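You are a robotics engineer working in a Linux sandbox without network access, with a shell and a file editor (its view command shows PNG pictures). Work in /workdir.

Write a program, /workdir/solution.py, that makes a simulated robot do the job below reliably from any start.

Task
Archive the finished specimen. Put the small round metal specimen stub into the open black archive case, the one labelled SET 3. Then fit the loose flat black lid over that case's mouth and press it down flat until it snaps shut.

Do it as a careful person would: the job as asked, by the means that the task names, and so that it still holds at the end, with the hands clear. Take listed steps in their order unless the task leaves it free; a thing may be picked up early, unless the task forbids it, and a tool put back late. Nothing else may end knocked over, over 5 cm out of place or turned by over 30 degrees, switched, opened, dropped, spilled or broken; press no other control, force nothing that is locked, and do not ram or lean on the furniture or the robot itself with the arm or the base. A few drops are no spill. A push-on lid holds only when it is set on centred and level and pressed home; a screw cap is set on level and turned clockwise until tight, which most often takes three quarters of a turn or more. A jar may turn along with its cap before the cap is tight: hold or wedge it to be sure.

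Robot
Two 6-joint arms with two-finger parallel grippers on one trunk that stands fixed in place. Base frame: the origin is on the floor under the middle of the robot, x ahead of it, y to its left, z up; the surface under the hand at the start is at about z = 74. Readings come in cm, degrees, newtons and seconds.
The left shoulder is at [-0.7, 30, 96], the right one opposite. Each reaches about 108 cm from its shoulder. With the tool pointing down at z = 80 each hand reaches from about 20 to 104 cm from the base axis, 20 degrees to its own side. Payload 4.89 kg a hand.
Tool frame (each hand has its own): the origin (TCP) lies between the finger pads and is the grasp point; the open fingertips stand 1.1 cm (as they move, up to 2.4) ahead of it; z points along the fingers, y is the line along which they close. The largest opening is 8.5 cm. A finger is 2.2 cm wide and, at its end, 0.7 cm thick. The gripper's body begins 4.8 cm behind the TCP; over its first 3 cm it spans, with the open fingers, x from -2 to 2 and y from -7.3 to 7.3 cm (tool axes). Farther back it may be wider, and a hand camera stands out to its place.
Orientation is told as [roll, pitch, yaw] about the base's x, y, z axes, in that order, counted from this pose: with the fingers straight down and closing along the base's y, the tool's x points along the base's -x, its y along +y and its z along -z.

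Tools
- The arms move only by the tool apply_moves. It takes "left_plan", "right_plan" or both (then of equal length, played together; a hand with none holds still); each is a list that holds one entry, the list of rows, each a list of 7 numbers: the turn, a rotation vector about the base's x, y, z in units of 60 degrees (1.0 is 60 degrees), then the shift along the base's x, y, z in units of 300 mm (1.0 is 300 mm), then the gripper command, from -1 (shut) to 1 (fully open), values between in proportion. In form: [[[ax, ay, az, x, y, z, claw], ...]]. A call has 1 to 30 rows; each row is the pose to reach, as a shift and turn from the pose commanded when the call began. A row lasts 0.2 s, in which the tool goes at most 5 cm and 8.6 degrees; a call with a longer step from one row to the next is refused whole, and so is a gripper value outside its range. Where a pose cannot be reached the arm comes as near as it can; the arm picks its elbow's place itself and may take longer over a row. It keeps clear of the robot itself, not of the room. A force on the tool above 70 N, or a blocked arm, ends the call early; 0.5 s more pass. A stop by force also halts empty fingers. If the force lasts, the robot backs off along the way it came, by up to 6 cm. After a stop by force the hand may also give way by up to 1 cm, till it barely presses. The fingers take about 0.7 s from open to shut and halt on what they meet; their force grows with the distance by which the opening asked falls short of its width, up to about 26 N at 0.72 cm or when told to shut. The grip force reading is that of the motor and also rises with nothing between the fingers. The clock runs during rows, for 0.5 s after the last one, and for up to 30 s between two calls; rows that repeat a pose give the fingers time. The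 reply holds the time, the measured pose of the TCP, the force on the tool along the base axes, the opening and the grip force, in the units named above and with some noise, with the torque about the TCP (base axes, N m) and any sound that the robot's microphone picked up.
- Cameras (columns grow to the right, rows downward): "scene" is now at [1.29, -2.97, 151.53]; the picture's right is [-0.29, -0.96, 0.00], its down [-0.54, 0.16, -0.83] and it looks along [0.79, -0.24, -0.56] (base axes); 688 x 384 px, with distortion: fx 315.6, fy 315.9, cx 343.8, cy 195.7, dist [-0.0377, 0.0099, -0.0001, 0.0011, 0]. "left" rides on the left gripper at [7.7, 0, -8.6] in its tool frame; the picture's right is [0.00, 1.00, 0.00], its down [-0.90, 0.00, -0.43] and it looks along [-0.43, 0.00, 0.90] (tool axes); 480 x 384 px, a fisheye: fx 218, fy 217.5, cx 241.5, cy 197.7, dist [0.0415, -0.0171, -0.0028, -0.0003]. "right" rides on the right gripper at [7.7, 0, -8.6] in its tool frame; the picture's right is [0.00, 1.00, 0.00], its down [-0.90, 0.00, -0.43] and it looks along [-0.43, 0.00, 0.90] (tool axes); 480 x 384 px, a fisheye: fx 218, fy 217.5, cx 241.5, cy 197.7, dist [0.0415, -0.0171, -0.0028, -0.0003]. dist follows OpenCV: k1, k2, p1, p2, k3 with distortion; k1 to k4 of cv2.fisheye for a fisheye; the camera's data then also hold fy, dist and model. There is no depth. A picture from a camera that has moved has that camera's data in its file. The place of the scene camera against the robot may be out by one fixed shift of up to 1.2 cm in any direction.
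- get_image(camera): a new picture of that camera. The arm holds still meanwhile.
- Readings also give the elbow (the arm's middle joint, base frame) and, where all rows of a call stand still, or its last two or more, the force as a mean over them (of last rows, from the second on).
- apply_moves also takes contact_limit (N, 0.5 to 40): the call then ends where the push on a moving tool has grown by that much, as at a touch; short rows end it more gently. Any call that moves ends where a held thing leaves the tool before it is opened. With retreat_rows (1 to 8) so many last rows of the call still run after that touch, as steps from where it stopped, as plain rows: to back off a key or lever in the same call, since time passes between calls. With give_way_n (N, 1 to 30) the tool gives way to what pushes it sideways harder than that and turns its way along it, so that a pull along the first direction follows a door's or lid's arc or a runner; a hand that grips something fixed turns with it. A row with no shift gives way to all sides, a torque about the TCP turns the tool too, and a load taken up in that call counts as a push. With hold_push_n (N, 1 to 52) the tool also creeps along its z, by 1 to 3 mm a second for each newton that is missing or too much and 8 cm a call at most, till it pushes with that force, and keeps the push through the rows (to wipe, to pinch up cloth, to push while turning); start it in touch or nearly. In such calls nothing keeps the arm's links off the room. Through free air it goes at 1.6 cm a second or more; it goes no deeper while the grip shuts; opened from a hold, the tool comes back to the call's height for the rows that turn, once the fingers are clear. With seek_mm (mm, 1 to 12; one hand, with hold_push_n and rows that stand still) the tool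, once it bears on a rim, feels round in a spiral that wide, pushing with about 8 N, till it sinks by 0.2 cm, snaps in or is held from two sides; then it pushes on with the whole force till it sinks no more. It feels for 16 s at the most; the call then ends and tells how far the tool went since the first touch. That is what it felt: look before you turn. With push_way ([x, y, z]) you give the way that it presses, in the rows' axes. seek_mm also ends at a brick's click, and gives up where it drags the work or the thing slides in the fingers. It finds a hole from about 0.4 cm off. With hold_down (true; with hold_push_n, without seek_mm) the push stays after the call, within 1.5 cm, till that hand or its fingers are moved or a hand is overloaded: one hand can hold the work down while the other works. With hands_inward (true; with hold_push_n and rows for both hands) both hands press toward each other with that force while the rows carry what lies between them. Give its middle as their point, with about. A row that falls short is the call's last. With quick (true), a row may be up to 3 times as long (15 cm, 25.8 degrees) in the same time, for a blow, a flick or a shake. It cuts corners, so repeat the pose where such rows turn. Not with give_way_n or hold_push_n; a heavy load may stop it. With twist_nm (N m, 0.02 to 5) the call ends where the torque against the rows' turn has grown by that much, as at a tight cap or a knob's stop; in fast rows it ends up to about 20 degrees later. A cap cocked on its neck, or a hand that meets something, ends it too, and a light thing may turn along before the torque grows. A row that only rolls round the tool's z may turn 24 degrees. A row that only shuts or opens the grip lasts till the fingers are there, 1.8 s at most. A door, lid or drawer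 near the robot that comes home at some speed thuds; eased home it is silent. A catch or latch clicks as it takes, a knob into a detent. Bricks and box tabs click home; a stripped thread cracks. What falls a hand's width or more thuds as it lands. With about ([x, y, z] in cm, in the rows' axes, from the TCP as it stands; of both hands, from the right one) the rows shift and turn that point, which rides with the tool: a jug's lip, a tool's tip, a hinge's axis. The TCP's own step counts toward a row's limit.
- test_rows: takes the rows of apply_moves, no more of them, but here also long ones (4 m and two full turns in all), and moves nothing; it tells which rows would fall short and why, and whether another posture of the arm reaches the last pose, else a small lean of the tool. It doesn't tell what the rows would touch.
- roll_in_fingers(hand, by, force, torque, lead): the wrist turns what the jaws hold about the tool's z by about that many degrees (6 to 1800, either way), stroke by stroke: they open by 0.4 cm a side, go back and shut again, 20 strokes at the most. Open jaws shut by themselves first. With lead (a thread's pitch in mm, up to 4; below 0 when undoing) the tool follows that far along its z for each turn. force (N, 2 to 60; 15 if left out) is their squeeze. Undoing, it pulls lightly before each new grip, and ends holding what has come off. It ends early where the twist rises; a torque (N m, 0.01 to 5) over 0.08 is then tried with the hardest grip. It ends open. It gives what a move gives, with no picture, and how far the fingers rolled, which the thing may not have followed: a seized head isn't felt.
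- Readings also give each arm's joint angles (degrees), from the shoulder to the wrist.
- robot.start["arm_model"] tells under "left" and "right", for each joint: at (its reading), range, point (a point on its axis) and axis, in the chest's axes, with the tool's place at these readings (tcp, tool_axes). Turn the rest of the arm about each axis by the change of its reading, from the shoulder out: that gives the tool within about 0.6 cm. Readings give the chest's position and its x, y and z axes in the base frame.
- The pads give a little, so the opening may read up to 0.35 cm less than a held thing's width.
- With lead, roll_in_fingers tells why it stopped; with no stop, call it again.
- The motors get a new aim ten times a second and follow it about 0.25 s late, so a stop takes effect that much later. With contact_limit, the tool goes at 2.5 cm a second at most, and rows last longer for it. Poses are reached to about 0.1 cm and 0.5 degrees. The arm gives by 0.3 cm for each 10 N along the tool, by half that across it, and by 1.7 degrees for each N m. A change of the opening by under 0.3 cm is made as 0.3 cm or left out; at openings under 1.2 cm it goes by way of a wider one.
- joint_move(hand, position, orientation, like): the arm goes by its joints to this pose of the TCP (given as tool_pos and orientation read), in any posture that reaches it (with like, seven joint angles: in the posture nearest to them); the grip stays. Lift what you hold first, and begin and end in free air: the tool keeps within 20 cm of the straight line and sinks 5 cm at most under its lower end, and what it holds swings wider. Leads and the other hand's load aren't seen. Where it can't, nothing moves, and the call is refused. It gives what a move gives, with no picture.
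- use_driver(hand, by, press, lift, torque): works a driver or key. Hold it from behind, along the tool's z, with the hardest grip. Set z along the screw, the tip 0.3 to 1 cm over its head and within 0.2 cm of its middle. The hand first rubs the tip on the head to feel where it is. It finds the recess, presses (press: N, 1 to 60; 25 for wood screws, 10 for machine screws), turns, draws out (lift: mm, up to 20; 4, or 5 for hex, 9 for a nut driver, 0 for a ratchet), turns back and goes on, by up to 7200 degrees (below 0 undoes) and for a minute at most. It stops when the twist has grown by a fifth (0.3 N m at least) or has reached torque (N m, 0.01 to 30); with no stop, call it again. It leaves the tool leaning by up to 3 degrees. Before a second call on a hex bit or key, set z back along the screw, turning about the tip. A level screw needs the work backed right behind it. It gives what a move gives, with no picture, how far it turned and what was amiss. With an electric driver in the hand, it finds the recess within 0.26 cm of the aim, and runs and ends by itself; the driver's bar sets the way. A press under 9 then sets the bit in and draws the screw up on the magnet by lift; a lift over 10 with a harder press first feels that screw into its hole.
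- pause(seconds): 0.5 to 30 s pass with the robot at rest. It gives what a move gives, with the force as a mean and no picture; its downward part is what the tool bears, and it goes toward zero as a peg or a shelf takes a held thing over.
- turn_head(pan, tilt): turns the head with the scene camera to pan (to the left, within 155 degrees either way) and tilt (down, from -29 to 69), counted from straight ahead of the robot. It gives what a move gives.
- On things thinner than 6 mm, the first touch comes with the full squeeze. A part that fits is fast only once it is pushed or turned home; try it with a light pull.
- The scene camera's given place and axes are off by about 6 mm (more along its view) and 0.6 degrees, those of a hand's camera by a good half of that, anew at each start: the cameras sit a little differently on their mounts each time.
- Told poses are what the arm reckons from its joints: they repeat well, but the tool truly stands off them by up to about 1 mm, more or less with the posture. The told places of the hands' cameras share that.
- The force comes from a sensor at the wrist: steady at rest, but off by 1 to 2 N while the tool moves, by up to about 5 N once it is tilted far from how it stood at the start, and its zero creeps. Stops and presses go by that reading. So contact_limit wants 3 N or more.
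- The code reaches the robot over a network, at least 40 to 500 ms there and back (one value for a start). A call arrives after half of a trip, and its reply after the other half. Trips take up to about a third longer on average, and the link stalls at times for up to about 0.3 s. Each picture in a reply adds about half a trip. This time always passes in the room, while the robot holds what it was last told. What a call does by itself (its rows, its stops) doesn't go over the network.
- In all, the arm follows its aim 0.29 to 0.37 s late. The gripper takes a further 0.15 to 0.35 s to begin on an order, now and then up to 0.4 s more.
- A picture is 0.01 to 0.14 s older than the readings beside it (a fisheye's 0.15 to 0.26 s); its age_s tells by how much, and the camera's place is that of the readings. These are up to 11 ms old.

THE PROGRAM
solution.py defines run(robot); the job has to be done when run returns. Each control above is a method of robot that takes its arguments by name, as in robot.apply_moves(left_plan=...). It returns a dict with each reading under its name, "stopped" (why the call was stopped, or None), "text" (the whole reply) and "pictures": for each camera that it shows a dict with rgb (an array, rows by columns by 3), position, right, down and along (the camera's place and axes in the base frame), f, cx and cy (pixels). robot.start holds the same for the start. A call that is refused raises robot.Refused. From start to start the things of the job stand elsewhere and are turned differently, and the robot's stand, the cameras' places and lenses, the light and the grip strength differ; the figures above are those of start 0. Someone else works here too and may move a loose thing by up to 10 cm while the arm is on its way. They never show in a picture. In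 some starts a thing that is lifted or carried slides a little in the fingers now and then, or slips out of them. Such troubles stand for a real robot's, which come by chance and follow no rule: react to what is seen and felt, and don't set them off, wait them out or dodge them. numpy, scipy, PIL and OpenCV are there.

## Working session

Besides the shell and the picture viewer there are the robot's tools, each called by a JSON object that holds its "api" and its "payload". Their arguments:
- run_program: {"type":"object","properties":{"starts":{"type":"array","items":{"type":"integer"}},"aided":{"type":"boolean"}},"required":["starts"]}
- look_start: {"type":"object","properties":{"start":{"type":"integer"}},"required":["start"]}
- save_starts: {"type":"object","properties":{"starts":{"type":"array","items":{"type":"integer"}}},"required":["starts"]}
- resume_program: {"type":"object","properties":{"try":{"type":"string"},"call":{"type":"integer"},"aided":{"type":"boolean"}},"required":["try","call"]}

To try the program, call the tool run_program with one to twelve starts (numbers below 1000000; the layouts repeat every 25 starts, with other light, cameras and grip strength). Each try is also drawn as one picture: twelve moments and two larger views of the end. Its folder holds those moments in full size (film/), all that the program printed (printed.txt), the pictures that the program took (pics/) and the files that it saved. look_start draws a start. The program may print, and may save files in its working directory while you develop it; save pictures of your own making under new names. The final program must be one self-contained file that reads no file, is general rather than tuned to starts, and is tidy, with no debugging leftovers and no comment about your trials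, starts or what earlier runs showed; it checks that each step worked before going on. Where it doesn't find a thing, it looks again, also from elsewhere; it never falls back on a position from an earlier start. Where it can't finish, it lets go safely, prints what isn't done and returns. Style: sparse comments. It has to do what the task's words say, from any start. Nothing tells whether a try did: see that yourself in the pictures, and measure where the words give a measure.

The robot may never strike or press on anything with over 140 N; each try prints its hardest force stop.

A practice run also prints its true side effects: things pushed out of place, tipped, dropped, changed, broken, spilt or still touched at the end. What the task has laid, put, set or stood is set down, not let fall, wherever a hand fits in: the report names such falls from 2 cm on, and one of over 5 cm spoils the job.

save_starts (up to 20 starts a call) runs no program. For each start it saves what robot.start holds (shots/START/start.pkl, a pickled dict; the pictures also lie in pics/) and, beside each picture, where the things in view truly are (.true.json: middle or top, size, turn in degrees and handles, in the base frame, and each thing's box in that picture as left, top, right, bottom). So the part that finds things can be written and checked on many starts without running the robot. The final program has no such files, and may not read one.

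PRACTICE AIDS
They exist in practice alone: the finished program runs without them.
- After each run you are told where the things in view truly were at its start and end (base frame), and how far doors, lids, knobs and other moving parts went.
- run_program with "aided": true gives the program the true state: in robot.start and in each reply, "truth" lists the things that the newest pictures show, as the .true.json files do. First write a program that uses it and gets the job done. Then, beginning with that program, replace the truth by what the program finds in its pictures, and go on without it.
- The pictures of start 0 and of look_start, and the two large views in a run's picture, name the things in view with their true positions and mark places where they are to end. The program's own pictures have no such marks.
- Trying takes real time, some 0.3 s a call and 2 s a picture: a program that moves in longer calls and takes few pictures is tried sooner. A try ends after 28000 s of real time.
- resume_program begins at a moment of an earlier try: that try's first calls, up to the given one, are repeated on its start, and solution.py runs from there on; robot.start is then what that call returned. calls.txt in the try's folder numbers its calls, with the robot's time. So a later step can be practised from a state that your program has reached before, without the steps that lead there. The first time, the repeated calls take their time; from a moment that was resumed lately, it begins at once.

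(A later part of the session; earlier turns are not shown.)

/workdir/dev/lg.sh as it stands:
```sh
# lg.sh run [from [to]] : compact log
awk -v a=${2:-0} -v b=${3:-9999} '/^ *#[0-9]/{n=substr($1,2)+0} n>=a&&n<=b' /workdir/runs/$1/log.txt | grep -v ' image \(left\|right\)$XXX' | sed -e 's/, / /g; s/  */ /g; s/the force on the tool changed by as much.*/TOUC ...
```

{"api": "run_program", "payload": {"starts": [5,10,7,19,1,4,22,12]}}

```text
start 5: the program ran to its end; ended at 708 s after 271 calls; force stops 0; side effects: none; picture: runs/031_start5/film.png
truly, at the start (base frame, cm): specimen stub middle [67.7, 17.4, 74.9], turned -62.0 degrees; slide archive case middle [82.4, -24.1, 83.2], turned 84.0 degrees; sputter coater lid middle [67.8, -54.5, 115.4], turned to -0.0 degrees (shut 0.0, open 88.0); sputter coater power switch middle [49.3, -45.0, 88.5], turned to -0.0 degrees (shut 0.0, open 36.0); ring binder middle [74.0, 9.5, 88.5], turned -90.0 degrees; slide archive case lid middle [80.0, -1.0, 92.7], turned -90.0 degrees; sputter coater timer knob middle [49.7, -57.0, 88.0], turned to 0.0 degrees (shut 0.0, open 180.0); sputter coater pump button middle [41.8, -48.0, 80.7], slid to -0.0 (shut 0.0, open 0.3); slide archive case lid middle [80.0, -9.2, 92.7], turned -90.0 degrees; slide archive case lid middle [59.0, -5.0, 77.8], turned -90.0 degrees
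truly, at the end (base frame, cm): specimen stub middle [59.7, -0.6, 75.5], turned -28.0 degrees; slide archive case middle [82.4, -24.1, 83.2], turned 84.0 degrees; slide archive case lid middle [80.0, -9.2, 92.7], turned -90.0 degrees; sputter coater lid middle [67.8, -54.5, 115.4], turned to -0.0 degrees (shut 0.0, open 88.0); slide archive case lid middle [80.0, -1.0, 92.7], turned -90.0 degrees; sputter coater power switch middle [49.3, -45.0, 88.5], turned to -0.0 degrees (shut 0.0, open 36.0); slide archive case middle [80.0, -9.2, 83.2], turned -90.0 degrees; printed sheet middle [64.0, 37.0, 74.0], its own corners [[54.7, 22.0, 74.1], [76.2, 24.3, 74.0], [73.3, 52.0, 74.0], [51.8, 49.7, 74.0]], 100% lying open; slide archive case lid middle [59.0, -5.0, 77.8], turned -90.0 degrees; ring binder middle [74.0, 9.5, 88.5], turned -90.0 degrees; filament box middle [59.0, -5.0, 75.7], turned 0.0 degrees; slide archive case middle [80.0, -1.0, 83.2], turned -90.0 degrees
truly, parts that move: sputter coater lid turns from 0 (shut) to 88 (open) degrees: -0 at the start, -0 to -0 on the way, -0 at the end; sputter coater power switch turns from 0 (shut) to 36 (open) degrees: -0 at the start, -0 to -0 on the way, -0 at the end; sputter coater timer knob turns from 0 (shut) to 180 (open) degrees: 0 at the start, 0 to 0 on the way, 0 at the end; sputter coater pump button slides from 0 (shut) to 3 (open) mm: -0 at the start, -0 to -0 on the way, -0 at the end; plastic tower top drawer slides from 0 (shut) to 260 (open) mm: 0 at the start, 0 to 0 on the way, 0 at the end
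Trouble: the left hand missed the stub.
Trouble: the stub slipped out of the right hand.
Trouble: the stub is not where it was seen.
Trouble: the stub is not where it was seen.
Trouble: the stub is not where it was seen.
Trouble: the stub is not where it was seen.
Trouble: the stub is not where it was seen.
Trouble: the stub is not where it was seen.
Trouble: the stub is not where it was seen.
Trouble: the stub is not where it was seen.
Trouble: the stub is not where it was seen.
Trouble: the stub is not where it was seen.
Not done: the stub is not in the case.
Not done: the lid is not fitted.

start 10: the program ran to its end; ended at 172 s after 93 calls; force stops 0; side effects: none; picture: runs/031_start10/film.png
truly, at the start (base frame, cm): specimen stub middle [74.6, 8.6, 74.9], turned -20.0 degrees; slide archive case middle [79.4, -34.6, 83.2], turned 88.0 degrees; sputter coater power switch middle [54.3, -55.0, 88.5], turned to -0.0 degrees (shut 0.0, open 36.0); sputter coater lid middle [72.8, -64.5, 115.4], turned to -0.0 degrees (shut 0.0, open 88.0); sputter coater pump button middle [46.7, -58.0, 80.7], slid to -0.0 (shut 0.0, open 0.3); sputter coater timer knob middle [54.7, -67.0, 88.0], turned to 0.0 degrees (shut 0.0, open 180.0)
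truly, at the end (base frame, cm): specimen stub middle [80.6, -33.2, 75.2], turned 76.0 degrees; slide archive case middle [79.4, -34.6, 83.2], turned 88.0 degrees; slide archive case lid middle [79.4, -34.6, 92.7], turned -92.0 degrees; slide archive case lid middle [85.0, -19.2, 92.7], turned -90.0 degrees; sputter coater lid middle [72.8, -64.5, 115.4], turned to -0.0 degrees (shut 0.0, open 88.0); slide archive case lid middle [85.0, -11.0, 92.7], turned -90.0 degrees; sputter coater power switch middle [54.3, -55.0, 88.5], turned to -0.0 degrees (shut 0.0, open 36.0); slide archive case middle [85.0, -19.2, 83.2], turned -90.0 degrees; printed sheet middle [69.0, 27.0, 74.0], its own corners [[59.7, 12.0, 74.1], [81.2, 14.2, 74.0], [78.3, 42.0, 74.0], [56.8, 39.7, 74.0]], 100% lying open; ring binder middle [79.0, -0.5, 88.5], turned -90.0 degrees; filament box middle [64.0, -15.0, 75.7], turned 0.0 degrees; slide archive case middle [85.0, -11.0, 83.2], turned -90.0 degrees
truly, parts that move: sputter coater power switch turns from 0 (shut) to 36 (open) degrees: -0 at the start, -0 to -0 on the way, -0 at the end; sputter coater lid turns from 0 (shut) to 88 (open) degrees: -0 at the start, -0 to -0 on the way, -0 at the end; sputter coater pump button slides from 0 (shut) to 3 (open) mm: -0 at the start, -0 to -0 on the way, -0 at the end; sputter coater timer knob turns from 0 (shut) to 180 (open) degrees: 0 at the start, 0 to 0 on the way, 0 at the end; plastic tower top drawer slides from 0 (shut) to 260 (open) mm: 0 at the start, 0 to 0 on the way, 0 at the end
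Trouble: the left hand missed the stub.
Done: the stub is in the case and the lid has snapped shut.

start 7: the program ran to its end; ended at 612 s after 242 calls; force stops 0; side effects: none; picture: runs/031_start7/film.png
truly, at the start (base frame, cm): specimen stub middle [87.8, 14.5, 74.9], turned 127.0 degrees; slide archive case middle [67.2, -27.0, 83.2], turned -119.0 degrees; sputter coater lid middle [67.8, -59.5, 115.4], turned to -0.0 degrees (shut 0.0, open 88.0); sputter coater power switch middle [49.3, -50.0, 88.5], turned to -0.0 degrees (shut 0.0, open 36.0); sputter coater timer knob middle [49.7, -62.0, 88.0], turned to 0.0 degrees (shut 0.0, open 180.0); ring binder middle [74.0, 4.5, 88.5], turned -90.0 degrees; sputter coater pump button middle [41.8, -53.0, 80.7], slid to -0.0 (shut 0.0, open 0.3)
truly, at the end (base frame, cm): slide archive case middle [67.2, -27.0, 83.2], turned -119.0 degrees; slide archive case lid middle [80.0, -14.2, 92.7], turned -90.0 degrees; sputter coater lid middle [67.8, -59.5, 115.4], turned to -0.0 degrees (shut 0.0, open 88.0); slide archive case lid middle [80.0, -6.0, 92.7], turned -90.0 degrees; sputter coater power switch middle [49.3, -50.0, 88.5], turned to -0.0 degrees (shut 0.0, open 36.0); slide archive case middle [80.0, -14.2, 83.2], turned -90.0 degrees; printed sheet middle [64.0, 32.0, 74.0], its own corners [[54.7, 17.0, 74.1], [76.2, 19.3, 74.0], [73.3, 47.0, 74.0], [51.8, 44.7, 74.0]], 100% lying open; slide archive case lid middle [59.0, -10.0, 77.8], turned -90.0 degrees; ring binder middle [74.0, 4.5, 88.5], turned -90.0 degrees; filament box middle [59.0, -10.0, 75.7], turned 0.0 degrees; slide archive case middle [80.0, -6.0, 83.2], turned -90.0 degrees
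truly, parts that move: sputter coater lid turns from 0 (shut) to 88 (open) degrees: -0 at the start, -0 to -0 on the way, -0 at the end; sputter coater power switch turns from 0 (shut) to 36 (open) degrees: -0 at the start, -0 to -0 on the way, -0 at the end; sputter coater timer knob turns from 0 (shut) to 180 (open) degrees: 0 at the start, 0 to 0 on the way, 0 at the end; sputter coater pump button slides from 0 (shut) to 3 (open) mm: -0 at the start, -0 to -0 on the way, -0 at the end; sputter coater coat button slides from 0 (shut) to 3 (open) mm: -0 at the start, -0 to -0 on the way, -0 at the end; plastic tower top drawer slides from 0 (shut) to 260 (open) mm: 0 at the start, 0 to 0 on the way, 0 at the end
Trouble: the left hand missed the stub.
Trouble: the stub is not where it was seen.
Trouble: no hand can get at the stub.
Trouble: no hand can get at the stub.
Trouble: the stub is not where it was seen.
Trouble: no hand can get at the stub.
Trouble: no hand can get at the stub.
Trouble: the stub is not where it was seen.
Trouble: the stub is not where it was seen.
Trouble: the stub is not where it was seen.
Trouble: the stub is not where it was seen.
Trouble: the stub was not found.
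Not done: the stub is not in the case.
Not done: the lid is not fitted.

start 19: the program ran to its end; ended at 217 s after 96 calls; force stops 0; side effects: none; picture: runs/031_start19/film.png
truly, at the start (base frame, cm): specimen stub middle [89.3, 14.5, 74.9], turned -69.0 degrees; slide archive case middle [56.8, -28.5, 83.2], turned 103.0 degrees; sputter coater power switch middle [49.3, -55.0, 88.5], turned to -0.0 degrees (shut 0.0, open 36.0); sputter coater lid middle [67.8, -64.5, 115.4], turned to -0.0 degrees (shut 0.0, open 88.0); slide archive case lid middle [80.0, -19.2, 92.7], turned -90.0 degrees; slide archive case lid middle [59.0, -15.0, 77.8], turned -90.0 degrees; filament box middle [59.0, -15.0, 75.7], turned 0.0 degrees; sputter coater pump button middle [41.8, -58.0, 80.7], slid to -0.0 (shut 0.0, open 0.3); slide archive case lid middle [80.0, -11.0, 92.7], turned -90.0 degrees
truly, at the end (base frame, cm): specimen stub middle [62.2, -27.7, 75.5], turned -102.0 degrees; slide archive case middle [56.8, -28.5, 83.2], turned 103.0 degrees; slide archive case lid middle [56.8, -28.5, 92.7], turned -77.0 degrees; slide archive case lid middle [80.0, -19.2, 92.7], turned -90.0 degrees; sputter coater lid middle [67.8, -64.5, 115.4], turned to -0.0 degrees (shut 0.0, open 88.0); slide archive case lid middle [80.0, -11.0, 92.7], turned -90.0 degrees; sputter coater power switch middle [49.3, -55.0, 88.5], turned to -0.0 degrees (shut 0.0, open 36.0); slide archive case middle [80.0, -19.2, 83.2], turned -90.0 degrees; printed sheet middle [64.0, 27.0, 74.0], its own corners [[54.7, 12.0, 74.1], [76.2, 14.3, 74.0], [73.3, 42.0, 74.0], [51.8, 39.7, 74.0]], 100% lying open; ring binder middle [74.0, -0.5, 88.5], turned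 -90.0 degrees; filament box middle [59.0, -15.0, 75.7], turned 0.0 degrees; slide archive case middle [80.0, -11.0, 83.2], turned -90.0 degrees
truly, parts that move: sputter coater power switch turns from 0 (shut) to 36 (open) degrees: -0 at the start, -0 to -0 on the way, -0 at the end; sputter coater lid turns from 0 (shut) to 88 (open) degrees: -0 at the start, -0 to -0 on the way, -0 at the end; sputter coater pump button slides from 0 (shut) to 3 (open) mm: -0 at the start, -0 to -0 on the way, -0 at the end; sputter coater timer knob turns from 0 (shut) to 180 (open) degrees: 0 at the start, 0 to 0 on the way, 0 at the end; sputter coater coat button slides from 0 (shut) to 3 (open) mm: -0 at the start, -0 to -0 on the way, -0 at the end; plastic tower top drawer slides from 0 (shut) to 260 (open) mm: 0 at the start, 0 to 0 on the way, 0 at the end
Done: the stub is in the case and the lid has snapped shut.

start 1: the program ran to its end; ended at 58 s after 24 calls; force stops 0; side effects: none; picture: runs/031_start1/film.png
truly, at the start (base frame, cm): specimen stub middle [76.8, 12.2, 74.9], turned 97.0 degrees; slide archive case middle [73.0, -26.3, 83.2], turned 84.0 degrees; sputter coater lid middle [62.8, -59.5, 115.4], turned to -0.0 degrees (shut 0.0, open 88.0); sputter coater power switch middle [44.3, -50.0, 88.5], turned to -0.0 degrees (shut 0.0, open 36.0); sputter coater timer knob middle [44.7, -62.0, 88.0], turned to 0.0 degrees (shut 0.0, open 180.0)
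truly, at the end (base frame, cm): specimen stub middle [85.0, 10.0, 74.9], turned 96.0 degrees; slide archive case middle [73.0, -26.3, 83.2], turned 84.0 degrees; slide archive case lid middle [75.0, -14.2, 92.7], turned -90.0 degrees; sputter coater lid middle [62.8, -59.5, 115.4], turned to -0.0 degrees (shut 0.0, open 88.0); slide archive case lid middle [75.0, -6.0, 92.7], turned -90.0 degrees; sputter coater power switch middle [44.3, -50.0, 88.5], turned to -0.0 degrees (shut 0.0, open 36.0); slide archive case middle [75.0, -14.2, 83.2], turned -90.0 degrees; printed sheet middle [59.0, 32.0, 74.0], its own corners [[49.7, 17.0, 74.1], [71.2, 19.2, 74.0], [68.3, 47.0, 74.0], [46.8, 44.7, 74.0]], 100% lying open; slide archive case lid middle [54.0, -10.0, 77.8], turned -90.0 degrees; ring binder middle [69.0, 4.5, 88.5], turned -90.0 degrees; filament box middle [54.0, -10.0, 75.7], turned 0.0 degrees; slide archive case middle [75.0, -6.0, 83.2], turned -90.0 degrees
truly, parts that move: sputter coater lid turns from 0 (shut) to 88 (open) degrees: -0 at the start, -0 to -0 on the way, -0 at the end; sputter coater power switch turns from 0 (shut) to 36 (open) degrees: -0 at the start, -0 to -0 on the way, -0 at the end; sputter coater timer knob turns from 0 (shut) to 180 (open) degrees: 0 at the start, 0 to 0 on the way, 0 at the end; plastic tower top drawer slides from 0 (shut) to 260 (open) mm: 0 at the start, 0 to 0 on the way, 0 at the end
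Trouble: no clear pose for the left hand.
Trouble: no clear pose for the left hand.
Trouble: no clear pose for the left hand.
Trouble: no clear pose for the left hand.
Trouble: no clear pose for the left hand.
Trouble: no clear pose for the left hand.
Trouble: no clear pose for the left hand.
Trouble: no clear pose for the left hand.
Trouble: no clear pose for the left hand.
Trouble: no clear pose for the left hand.
Trouble: no clear pose for the left hand.
Trouble: no clear pose for the left hand.
Not done: the stub is not in the case.
Not done: the lid is not fitted.

start 4: the program ran to its end; ended at 194 s after 96 calls; force stops 0; side effects: none; picture: runs/031_start4/film.png
truly, at the start (base frame, cm): specimen stub middle [78.7, 32.9, 74.9], turned 174.0 degrees; slide archive case middle [66.5, -21.8, 83.2], turned 114.0 degrees; sputter coater lid middle [62.8, -54.5, 115.4], turned to -0.0 degrees (shut 0.0, open 88.0); ring binder middle [69.0, 9.5, 88.5], turned -90.0 degrees; sputter coater power switch middle [44.3, -45.0, 88.5], turned to -0.0 degrees (shut 0.0, open 36.0); slide archive case lid middle [75.0, -1.0, 92.7], turned -90.0 degrees; slide archive case lid middle [75.0, -9.2, 92.7], turned -90.0 degrees; sputter coater timer knob middle [44.7, -57.0, 88.0], turned to 0.0 degrees (shut 0.0, open 180.0)
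truly, at the end (base frame, cm): specimen stub middle [64.4, -20.6, 75.5], turned 106.0 degrees; slide archive case middle [66.4, -21.8, 83.2], turned 114.0 degrees; slide archive case lid middle [66.4, -21.8, 92.7], turned -66.0 degrees; slide archive case lid middle [75.0, -9.2, 92.7], turned -90.0 degrees; sputter coater lid middle [62.8, -54.5, 115.4], turned to -0.0 degrees (shut 0.0, open 88.0); slide archive case lid middle [75.0, -1.0, 92.7], turned -90.0 degrees; sputter coater power switch middle [44.3, -45.0, 88.5], turned to -0.0 degrees (shut 0.0, open 36.0); slide archive case middle [75.0, -9.2, 83.2], turned -90.0 degrees; printed sheet middle [59.0, 37.0, 74.0], its own corners [[49.7, 22.0, 74.1], [71.2, 24.3, 74.0], [68.3, 52.0, 74.0], [46.8, 49.7, 74.0]], 100% lying open; ring binder middle [69.0, 9.5, 88.5], turned -90.0 degrees; filament box middle [54.0, -5.0, 75.7], turned 0.0 degrees; slide archive case middle [75.0, -1.0, 83.2], turned -90.0 degrees
truly, parts that move: sputter coater lid turns from 0 (shut) to 88 (open) degrees: -0 at the start, -0 to -0 on the way, -0 at the end; sputter coater power switch turns from 0 (shut) to 36 (open) degrees: -0 at the start, -0 to -0 on the way, -0 at the end; sputter coater timer knob turns from 0 (shut) to 180 (open) degrees: 0 at the start, 0 to 0 on the way, 0 at the end; plastic tower top drawer slides from 0 (shut) to 260 (open) mm: 0 at the start, 0 to 0 on the way, 0 at the end; sputter coater pump button slides from 0 (shut) to 3 (open) mm: -0 at the start, -0 to -0 on the way, -0 at the end
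Done: the stub is in the case and the lid has snapped shut.

start 22: the program ran to its end; ended at 203 s after 99 calls; force stops 0; side effects: none; picture: runs/031_start22/film.png
truly, at the start (base frame, cm): specimen stub middle [59.8, 13.0, 74.9], turned 3.0 degrees; slide archive case middle [80.0, -22.4, 83.2], turned -90.0 degrees; sputter coater lid middle [67.8, -59.5, 115.4], turned to -0.0 degrees (shut 0.0, open 88.0); sputter coater power switch middle [49.3, -50.0, 88.5], turned to -0.0 degrees (shut 0.0, open 36.0); ring binder middle [74.0, 4.5, 88.5], turned -90.0 degrees; sputter coater timer knob middle [49.7, -62.0, 88.0], turned to 0.0 degrees (shut 0.0, open 180.0); slide archive case lid middle [80.0, -14.2, 92.7], turned -90.0 degrees; slide archive case lid middle [80.0, -6.0, 92.7], turned -90.0 degrees; sputter coater pump button middle [41.8, -53.0, 80.7], slid to -0.0 (shut 0.0, open 0.3)
truly, at the end (base frame, cm): specimen stub middle [74.1, -23.9, 75.5], turned 94.0 degrees; slide archive case middle [80.0, -22.3, 83.2], turned -90.0 degrees; slide archive case lid middle [80.0, -22.3, 92.7], turned -90.0 degrees; slide archive case lid middle [80.0, -14.2, 92.7], turned -90.0 degrees; sputter coater lid middle [67.8, -59.5, 115.4], turned to -0.0 degrees (shut 0.0, open 88.0); slide archive case lid middle [80.0, -6.0, 92.7], turned -90.0 degrees; sputter coater power switch middle [49.3, -50.0, 88.5], turned to -0.0 degrees (shut 0.0, open 36.0); slide archive case middle [80.0, -14.2, 83.2], turned -90.0 degrees; printed sheet middle [64.0, 32.0, 74.0], its own corners [[54.7, 17.0, 74.1], [76.2, 19.3, 74.0], [73.3, 47.0, 74.0], [51.8, 44.7, 74.0]], 100% lying open; ring binder middle [74.0, 4.5, 88.5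], turned -90.0 degrees; filament box middle [59.0, -10.0, 75.7], turned 0.0 degrees; slide archive case middle [80.0, -6.0, 83.2], turned -90.0 degrees
truly, parts that move: sputter coater lid turns from 0 (shut) to 88 (open) degrees: -0 at the start, -0 to -0 on the way, -0 at the end; sputter coater power switch turns from 0 (shut) to 36 (open) degrees: -0 at the start, -0 to -0 on the way, -0 at the end; sputter coater timer knob turns from 0 (shut) to 180 (open) degrees: 0 at the start, 0 to 0 on the way, 0 at the end; sputter coater pump button slides from 0 (shut) to 3 (open) mm: -0 at the start, -0 to -0 on the way, -0 at the end; plastic tower top drawer slides from 0 (shut) to 260 (open) mm: 0 at the start, 0 to 0 on the way, 0 at the end
Trouble: the stub slipped out of the right hand.
Done: the stub is in the case and the lid has snapped shut.

start 12: the program ran to its end; ended at 214 s after 111 calls; force stops 0; side effects: none; picture: runs/031_start12/film.png
truly, at the start (base frame, cm): specimen stub middle [80.2, 21.1, 74.9], turned 165.0 degrees; slide archive case middle [63.2, -31.7, 83.2], turned -95.0 degrees; sputter coater lid middle [67.8, -64.5, 115.4], turned to -0.0 degrees (shut 0.0, open 88.0); sputter coater power switch middle [49.3, -55.0, 88.5], turned to -0.0 degrees (shut 0.0, open 36.0); ring binder middle [74.0, -0.5, 88.5], turned -90.0 degrees; slide archive case lid middle [80.0, -19.2, 92.7], turned -90.0 degrees; sputter coater timer knob middle [49.7, -67.0, 88.0], turned to 0.0 degrees (shut 0.0, open 180.0); slide archive case lid middle [80.0, -11.0, 92.7], turned -90.0 degrees; sputter coater pump button middle [41.8, -58.0, 80.7], slid to -0.0 (shut 0.0, open 0.3); slide archive case lid middle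 [59.0, -15.0, 77.8], turned -90.0 degrees; filament box middle [59.0, -15.0, 75.7], turned 0.0 degrees; slide archive case middle [80.0, -19.2, 83.2], turned -90.0 degrees
truly, at the end (base frame, cm): specimen stub middle [64.0, -32.7, 75.5], turned 121.0 degrees; slide archive case middle [63.1, -31.6, 83.2], turned -95.0 degrees; slide archive case lid middle [63.1, -31.6, 92.7], turned -95.0 degrees; slide archive case lid middle [80.0, -19.2, 92.7], turned -90.0 degrees; sputter coater lid middle [67.8, -64.5, 115.4], turned to -0.0 degrees (shut 0.0, open 88.0); slide archive case lid middle [80.0, -11.0, 92.7], turned -90.0 degrees; sputter coater power switch middle [49.3, -55.0, 88.5], turned to -0.0 degrees (shut 0.0, open 36.0); slide archive case middle [80.0, -19.2, 83.2], turned -90.0 degrees; printed sheet middle [64.0, 27.0, 74.0], its own corners [[54.7, 12.0, 74.1], [76.2, 14.3, 74.0], [73.3, 42.0, 74.0], [51.8, 39.7, 74.0]], 100% lying open; ring binder middle [74.0, -0.5, 88.5], turned -90.0 degrees; filament box middle [59.0, -15.0, 75.7], turned 0.0 degrees; slide archive case middle [80.0, -11.0, 83.2], turned -90.0 degrees
truly, parts that move: sputter coater lid turns from 0 (shut) to 88 (open) degrees: -0 at the start, -0 to -0 on the way, -0 at the end; sputter coater power switch turns from 0 (shut) to 36 (open) degrees: -0 at the start, -0 to -0 on the way, -0 at the end; sputter coater timer knob turns from 0 (shut) to 180 (open) degrees: 0 at the start, 0 to 0 on the way, 0 at the end; sputter coater pump button slides from 0 (shut) to 3 (open) mm: -0 at the start, -0 to -0 on the way, -0 at the end; sputter coater coat button slides from 0 (shut) to 3 (open) mm: -0 at the start, -0 to -0 on the way, -0 at the end; plastic tower top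 drawer slides from 0 (shut) to 260 (open) mm: 0 at the start, 0 to 0 on the way, 0 at the end
Trouble: the left hand missed the stub.
Trouble: the stub is not where it was seen.
Done: the stub is in the case and the lid has snapped shut.
```

```bash
cd /workdir/dev; python3 sm.py 031 | cut -c1-250; bash lg.sh 031_start1 17 30; echo; bash lg.sh 031_start7 20 75; echo; bash lg.sh 031_start5 40 72; ls -la /workdir/runs/031*/rec.pkl
```

```text
031_start1 !no clear pose for the left hand; !no clear pose for the left hand; !no clear pose for the left hand; !no clear pose for the left hand; !no clear pose for the left hand; !no clear pose for the left hand; !no clear pose for the left hand; !
031_start4 seat [ 0.04 -0. 0.45 0.1 -0. 0.23]; seat [ 0.01 0.03 0.13 0.2 0. -0.27]; snap 19.5
031_start5 !the left hand missed the stub; SLIP#41 r 4.6s 20cm stub [ 8.64 27.99 80.99]; !the stub is not where it was seen; !the stub is not where it was seen; !the stub is not where it was seen; !the stub is not where it was seen; !the stub is not 
031_start7 !the left hand missed the stub; !the stub is not where it was seen; !no hand can get at the stub; !no hand can get at the stub; !the stub is not where it was seen; !no hand can get at the stub; !no hand can get at the stub; !the stub is no
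031_start10 !the left hand missed the stub; seat [ 0.01 0.05 0.51 -0.3 0. -0.13]; seat [ 0.03 0.02 0.16 0.1 -0. 0.07]; snap 18.9
031_start12 !the left hand missed the stub; !the stub is not where it was seen; seat [ 0.04 0. -0. -0.2 -0.1 -0.12]; seat [-0.06 -0.02 0.15 -0.1 -0. -0.12]; snap 33.8
031_start19 seat [ 0.03 -0. -0.02 0.1 -0.1 -0.05]; seat [ 0.04 0.03 0.17 -0.1 -0. -0.15]; snap 33.8
031_start22 SLIP#31 r 7.0s 41cm stub [16.06 9.94 80.98]; seat [ 0.01 -0.03 0.25 -0.1 0. 0.24]; seat [ 0.05 -0.02 0.13 0. -0. -0.06]; snap 34.1
 #17 t34.2 r [76.21 -14.81 99.43] [-0.4 0.0 -5.7] w8.53 g0.1 F[0.1 -0.5 0.4] 
 #18 image right
calibrated 4 [ 73.03 -26.33 92.4 -0. -0. -5.63] [ 0.16 -0.14 0.08 -0.22 0.24 0.14]
find lid [ 54.16 -10.26 0.17] 78.1 0.71
spot stub [76.34 12.21 74.9 ] 0.83
bench [ 44.23 -32.29 0.17] lid [ 54.16 -10.01 78.1 0. 0. 0.17]
 #19 t40.9 r [56.16 -26.26 115.93] [0.4 -0.3 0.1] w8.53 g0.0 F[0.4 0.0 -0.2] 
 #20 t42.7 l [69.87 25.65 113.0] [-0.2 0.3 0.4] w5.24 g0.0 F[-0.3 0.4 0.6] 
 #21 t49.0 l [76.28 15.83 81.9] [0.2 -30.2 -90.0] w5.24 g0.0 F[0.5 1.3 1.2] 
 #22 image left
ring None [-0.32 0.12 0.6 ]
spot stub [85.36 9.41 74.9 ] 0.45
 #23 t51.3 l [76.28 15.84 81.9] [0.2 -30.2 -90.0] w3.84 g0.0 F[0.9 1.2 1.1] 
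MISHAP no clear pose for the left hand
MISHAP no clear pose for the left hand
MISHAP no clear pose for the left hand
MISHAP no clear pose for the left hand
MISHAP no clear pose for the left hand
MISHAP no clear pose for the left hand
MISHAP no clear pose for the left hand
MISHAP no clear pose for the left hand
MISHAP no clear pose for the left hand
MISHAP no clear pose for the left hand
MISHAP no clear pose for the left hand
MISHAP no clear pose for the left hand
 #24 t58.0 l [56.03 39.78 114.06] [-0.1 -0.1 0.2] w3.84 g0.0 F[0.1 0.3 0.0] 

 #20 t40.5 l [75.38 25.14 113.02] [0.0 0.0 0.0] w5.25 g0.0 F[-0.2 0.0 0.2] 
 #21 t44.8 l [85.42 17.24 81.99] [-0.1 -30.2 -45.0] w5.25 g0.0 F[-0.8 1.9 -1.7] 
 #22 image left
ring [87.68 14.68 74.9 ] [-0.27 -0.08 0.05]
 #23 t46.0 l [85.97 16.47 79.86] [0.4 -29.9 -45.2] w5.25 g0.1 F[-0.4 1.8 -1.3] 
 #24 t48.7 l [87.19 15.12 76.73] [-0.1 -30.1 -45.0] w5.25 g0.1 F[-0.4 2.0 -1.9] CL 
 #25 t50.6 l [87.2 15.13 76.74] [-0.1 -30.2 -45.0] w0.0 g28.1 F[-0.4 2.2 -1.8] 
 #26 t52.3 l [87.2 15.13 76.74] [-0.1 -30.2 -45.0] w5.2 g0.0 F[-0.1 1.7 -2.1] 
MISHAP the left hand missed the stub
 #27 t53.8 l [85.39 17.28 81.97] [-0.4 -29.9 -44.8] w5.2 g0.0 F[0.0 1.4 -2.5] 
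 #28 t55.3 l [85.9 16.44 82.35] [0.2 -20.0 -45.1] w5.2 g0.1 F[-0.3 1.5 -1.5] 
 #29 image left
ring None [-0.27 -0.08 0.05]
spot stub None 0.0
MISHAP the stub is not where it was seen
 #30 t57.5 l [85.87 16.43 82.45] [0.2 -20.0 -45.1] w8.48 g0.0 F[0.0 1.3 -1.6] 
 #31 t61.2 l [87.77 18.62 99.93] [0.2 0.0 -0.3] w8.48 g0.1 F[0.1 -0.3 -0.3] 
 #32 image left
spot stub [89.75 5.75 74.9 ] 0.34
MISHAP no hand can get at the stub
 #33 t67.5 l [61.06 39.86 114.01] [0.0 0.0 0.1] w8.48 g0.1 F[0.3 -0.1 0.0] 
 #34 t70.8 r [75.69 1.68 106.95] [0.0 -0.1 -0.1] w8.53 g0.0 F[0.0 -0.7 0.2] 
 #35 image right
spot stub [68.33 -9.14 74.9 ] 0.17
 #36 t76.5 r [61.16 -26.13 116.04] [-0.2 0.2 -0.1] w8.53 g0.1 F[0.6 0.0 0.0] 
 #37 t79.0 l [75.03 25.77 112.97] [0.0 0.1 0.1] w8.48 g0.0 F[-0.5 0.4 0.1] 
 #38 image left
spot stub [63.92 38.5 74.9 ] 0.2
 #39 t84.0 l [61.11 39.87 114.04] [-0.1 0.0 0.1] w8.48 g0.0 F[0.0 -0.5 0.2] 
 #40 t86.3 r [79.06 -24.25 111.95] [0.1 -0.1 -0.1] w8.53 g0.0 F[-0.2 -0.9 0.2] 
 #41 image right
spot stub [68.33 -9.4 74.9 ] 0.17
 #42 t91.3 r [61.07 -10.12 110.01] [0.0 0.2 0.3] w8.53 g0.0 F[0.6 -0.4 0.5] 
 #43 image right
spot stub [66.11 43.64 74.9 ] 0.19
 #44 t96.0 r [61.04 -26.21 116.0] [0.3 -0.4 -0.2] w8.53 g0.1 F[0.2 -0.2 0.8] 
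 #45 t98.3 l [59.0 23.83 104.01] [0.0 0.1 0.1] w8.48 g0.1 F[0.0 0.0 1.0] 
 #46 image left
spot stub [73.96 20.53 74.9 ] 0.15
 #47 t103.1 l [61.09 39.82 113.99] [-0.2 0.0 0.1] w8.48 g0.0 F[0.1 -0.4 0.3] 
 #48 t106.8 r [54.08 7.76 104.0] [-0.3 0.2 0.3] w8.53 g0.1 F[0.4 -0.4 0.8] 
 #49 image right
spot stub [63.34 37.92 74.9 ] 0.2
 #50 t113.0 r [63.1 -28.21 112.02] [0.1 0.2 -0.2] w8.53 g0.0 F[0.3 0.8 0.1] 
 #51 image right
spot stub [65.17 42.75 74.9 ] 0.14
 #52 t116.7 r [61.1 -26.17 115.97] [0.0 -0.2 0.3] w8.53 g0.0 F[1.2 -0.4 -0.1] 
 #53 t118.8 l [71.08 51.88 110.04] [0.0 -0.3 -0.4] w8.48 g0.1 F[-0.7 -0.5 -0.1] 
 #54 image left
spot stub [89.95 5.58 74.9 ] 0.33
MISHAP no hand can get at the stub
 #55 t123.4 l [61.06 39.72 113.92] [0.2 0.0 0.1] w8.48 g0.1 F[-0.2 0.1 0.3] 
 #56 t126.8 r [75.96 1.59 106.96] [0.2 0.0 -0.2] w8.53 g0.0 F[0.2 -0.8 0.3] 
 #57 image right
spot stub [64.02 37.9 74.9 ] 0.17
 #58 t132.6 r [61.05 -26.21 116.04] [0.0 -0.1 -0.2] w8.53 g0.1 F[0.9 0.2 1.1] 
 #59 t135.1 l [75.04 25.78 113.02] [0.2 0.1 0.1] w8.48 g0.1 F[-0.5 -0.3 0.3] 
 #60 image left
spot stub [74.51 20.44 74.9 ] 0.16
 #61 t140.0 l [60.99 39.88 114.07] [-0.1 -0.1 0.0] w8.48 g0.0 F[0.1 -0.6 -0.1] 
 #62 t142.3 r [79.03 -24.16 112.01] [-0.2 0.2 0.3] w8.53 g0.1 F[0.4 -0.6 0.6] 
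 #63 image right
spot stub [ 72.45 -20.84 74.9 ] 0.17
 #64 t147.5 r [61.13 -10.24 109.97] [0.2 -0.5 -0.3] w8.53 g0.1 F[0.5 0.5 0.4] 
 #65 image right
spot stub [66.06 43.59 74.9 ] 0.16
 #66 t152.4 r [61.09 -26.2 116.05] [-0.1 0.0 0.3] w8.53 g0.2 F[1.1 0.0 0.4] 
 #67 t154.7 l [59.06 23.79 103.98] [-0.2 0.1 0.0] w8.48 g0.0 F[-0.5 0.2 0.9] 
 #68 image left
spot stub [63.3 38.49 74.9 ] 0.18
 #69 t159.6 l [61.07 39.86 113.95] [-0.1 -0.1 0.0] w8.48 g0.0 F[-0.4 -0.2 0.1] 
 #70 t163.3 r [54.06 7.76 103.95] [0.0 0.0 -0.3] w8.53 g0.1 F[0.5 -0.8 0.4] 
 #71 image right
spot stub [52.98 42.48 74.9 ] 0.17
 #72 t169.5 r [63.1 -28.22 112.01] [0.1 0.1 0.3] w8.53 g0.0 F[0.9 -0.3 0.5] 
 #73 image right
spot stub [55.76 17.24 74.9 ] 0.15
 #74 t173.3 r [61.0 -26.09 116.02] [0.1 0.0 -0.2] w8.53 g0.1 F[0.7 -0.9 0.4] 
 #75 t175.4 l [71.02 51.84 110.03] [-0.1 -0.1 0.0] w8.48 g0.0 F[-0.5 -0.2 0.2] 

 #40 t86.4 r [57.81 18.72 78.24] [0.2 -30.2 -0.4] w2.44 g34.6 F[0.6 0.5 -1.5] 
insertion [ 80.78 -24.56 91.98 12. -8. -96.1 ]
 #41 t89.8 r [57.19 0.89 82.86] [-0.1 -30.0 0.0] w0.0 g28.1 F[0.9 0.4 -1.2] row 8  the held thing left the tool; the commanded pose is now the measured one 
 #42 t91.5 pause r [57.18 0.9 82.85] [-0.1 -30.0 0.0] w0.0 g28.4 F[0.8 0.5 -1.0] ['seconds'] 
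LOST stub [ 8.64 27.99 80.99]
MISHAP the stub slipped out of the right hand
 #43 t93.7 r [57.18 0.9 82.85] [-0.1 -30.0 0.0] w8.48 g0.0 F[0.9 0.4 -1.0] 
 #44 t96.1 r [57.84 0.88 100.0] [0.0 0.0 0.0] w8.48 g0.1 F[-0.5 -0.2 -0.3] 
 #45 image right
spot stub [66.14 48.79 74.9 ] 0.2
 #46 t100.8 r [61.29 -5.12 110.0] [0.0 0.0 0.0] w8.48 g0.0 F[-0.4 0.1 -0.3] 
 #47 image right
spot stub [65.57 2.33 74.9 ] 0.17
 #48 t106.1 r [54.12 12.94 104.03] [-0.1 0.0 0.0] w8.48 g0.1 F[-0.7 -0.3 0.0] 
 #49 image right
spot stub [66.1 49.13 74.9 ] 0.17
 #50 t112.6 r [63.27 -23.12 111.94] [0.1 0.0 0.5] w8.48 g0.1 F[-0.1 -0.2 0.1] 
 #51 image right
spot stub [55.91 22.57 74.9 ] 0.14
 #52 t116.6 r [61.18 -21.05 116.06] [0.1 -0.1 0.0] w8.48 g0.1 F[-0.4 0.4 0.0] 
 #53 t118.4 l [61.09 44.89 114.01] [0.1 -0.2 0.3] w8.52 g0.0 F[0.0 -0.2 0.3] 
 #54 t120.8 l [59.11 28.9 104.03] [0.1 -0.1 0.3] w8.52 g0.1 F[0.5 0.3 0.2] 
 #55 image left
spot stub [66.62 49.34 74.9 ] 0.18
 #56 t125.9 l [61.12 44.94 113.95] [-0.2 0.3 -0.2] w8.52 g0.1 F[-0.3 0.0 0.2] 
 #57 t128.3 r [79.26 -19.09 111.95] [0.1 0.0 0.0] w8.48 g0.1 F[-0.7 -0.4 -0.7] 
 #58 image right
spot stub [68.34 -4.16 74.9 ] 0.18
 #59 t133.4 r [61.26 -21.06 116.08] [-0.4 0.0 0.5] w8.48 g0.1 F[0.3 -0.3 -0.1] 
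 #60 t136.0 l [75.16 30.92 112.92] [0.1 0.0 0.3] w8.52 g0.1 F[0.0 0.2 0.4] 
 #61 image left
spot stub [64.4 43.79 74.9 ] 0.18
 #62 t141.9 l [71.06 56.99 110.09] [0.0 -0.1 0.3] w8.52 g0.1 F[0.0 -0.5 0.7] 
 #63 image left
spot stub [66.77 50.27 74.9 ] 0.19
 #64 t146.2 l [71.07 56.97 110.09] [0.1 0.0 -0.2] w5.24 g0.1 F[0.0 -0.2 0.5] 
 #65 t149.5 l [66.22 48.74 82.42] [0.0 0.1 0.3] w5.24 g0.1 F[-0.4 -0.4 0.2] 
 #66 image left
ring None [ 0.05 0.46 -0.09]
spot stub [62.46 49.41 74.9 ] 0.16
MISHAP the stub is not where it was seen
 #67 t152.0 l [66.22 48.75 82.45] [0.0 0.1 0.3] w8.52 g0.0 F[-0.4 0.0 0.1] 
 #68 t154.4 l [66.13 48.79 100.07] [0.0 0.1 0.3] w8.52 g0.1 F[-0.5 -0.2 -0.1] 
 #69 image left
spot stub [53.77 48.64 74.9 ] 0.17
 #70 t159.4 l [71.03 56.95 109.89] [0.1 -0.4 -0.2] w8.52 g0.0 F[-0.3 -0.4 0.1] 
 #71 image left
spot stub [51.84 42.27 74.9 ] 0.17
 #72 t165.1 l [75.18 30.96 113.09] [0.0 0.0 0.3] w8.52 g0.0 F[-0.6 -0.3 -0.3] 
-rw-r--r-- 1 agent agent  8270019 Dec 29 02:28 /workdir/runs/031_start1/rec.pkl
-rw-r--r-- 1 agent agent 13946096 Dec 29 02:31 /workdir/runs/031_start10/rec.pkl
-rw-r--r-- 1 agent agent 15089255 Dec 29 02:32 /workdir/runs/031_start12/rec.pkl
-rw-r--r-- 1 agent agent 13401974 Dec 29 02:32 /workdir/runs/031_start19/rec.pkl
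-rw-r--r-- 1 agent agent 15062138 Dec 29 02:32 /workdir/runs/031_start22/rec.pkl
-rw-r--r-- 1 agent agent 13401237 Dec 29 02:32 /workdir/runs/031_start4/rec.pkl
-rw-r--r-- 1 agent agent 60141147 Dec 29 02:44 /workdir/runs/031_start5/rec.pkl
-rw-r--r-- 1 agent agent 52355791 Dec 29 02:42 /workdir/runs/031_start7/rec.pkl
```

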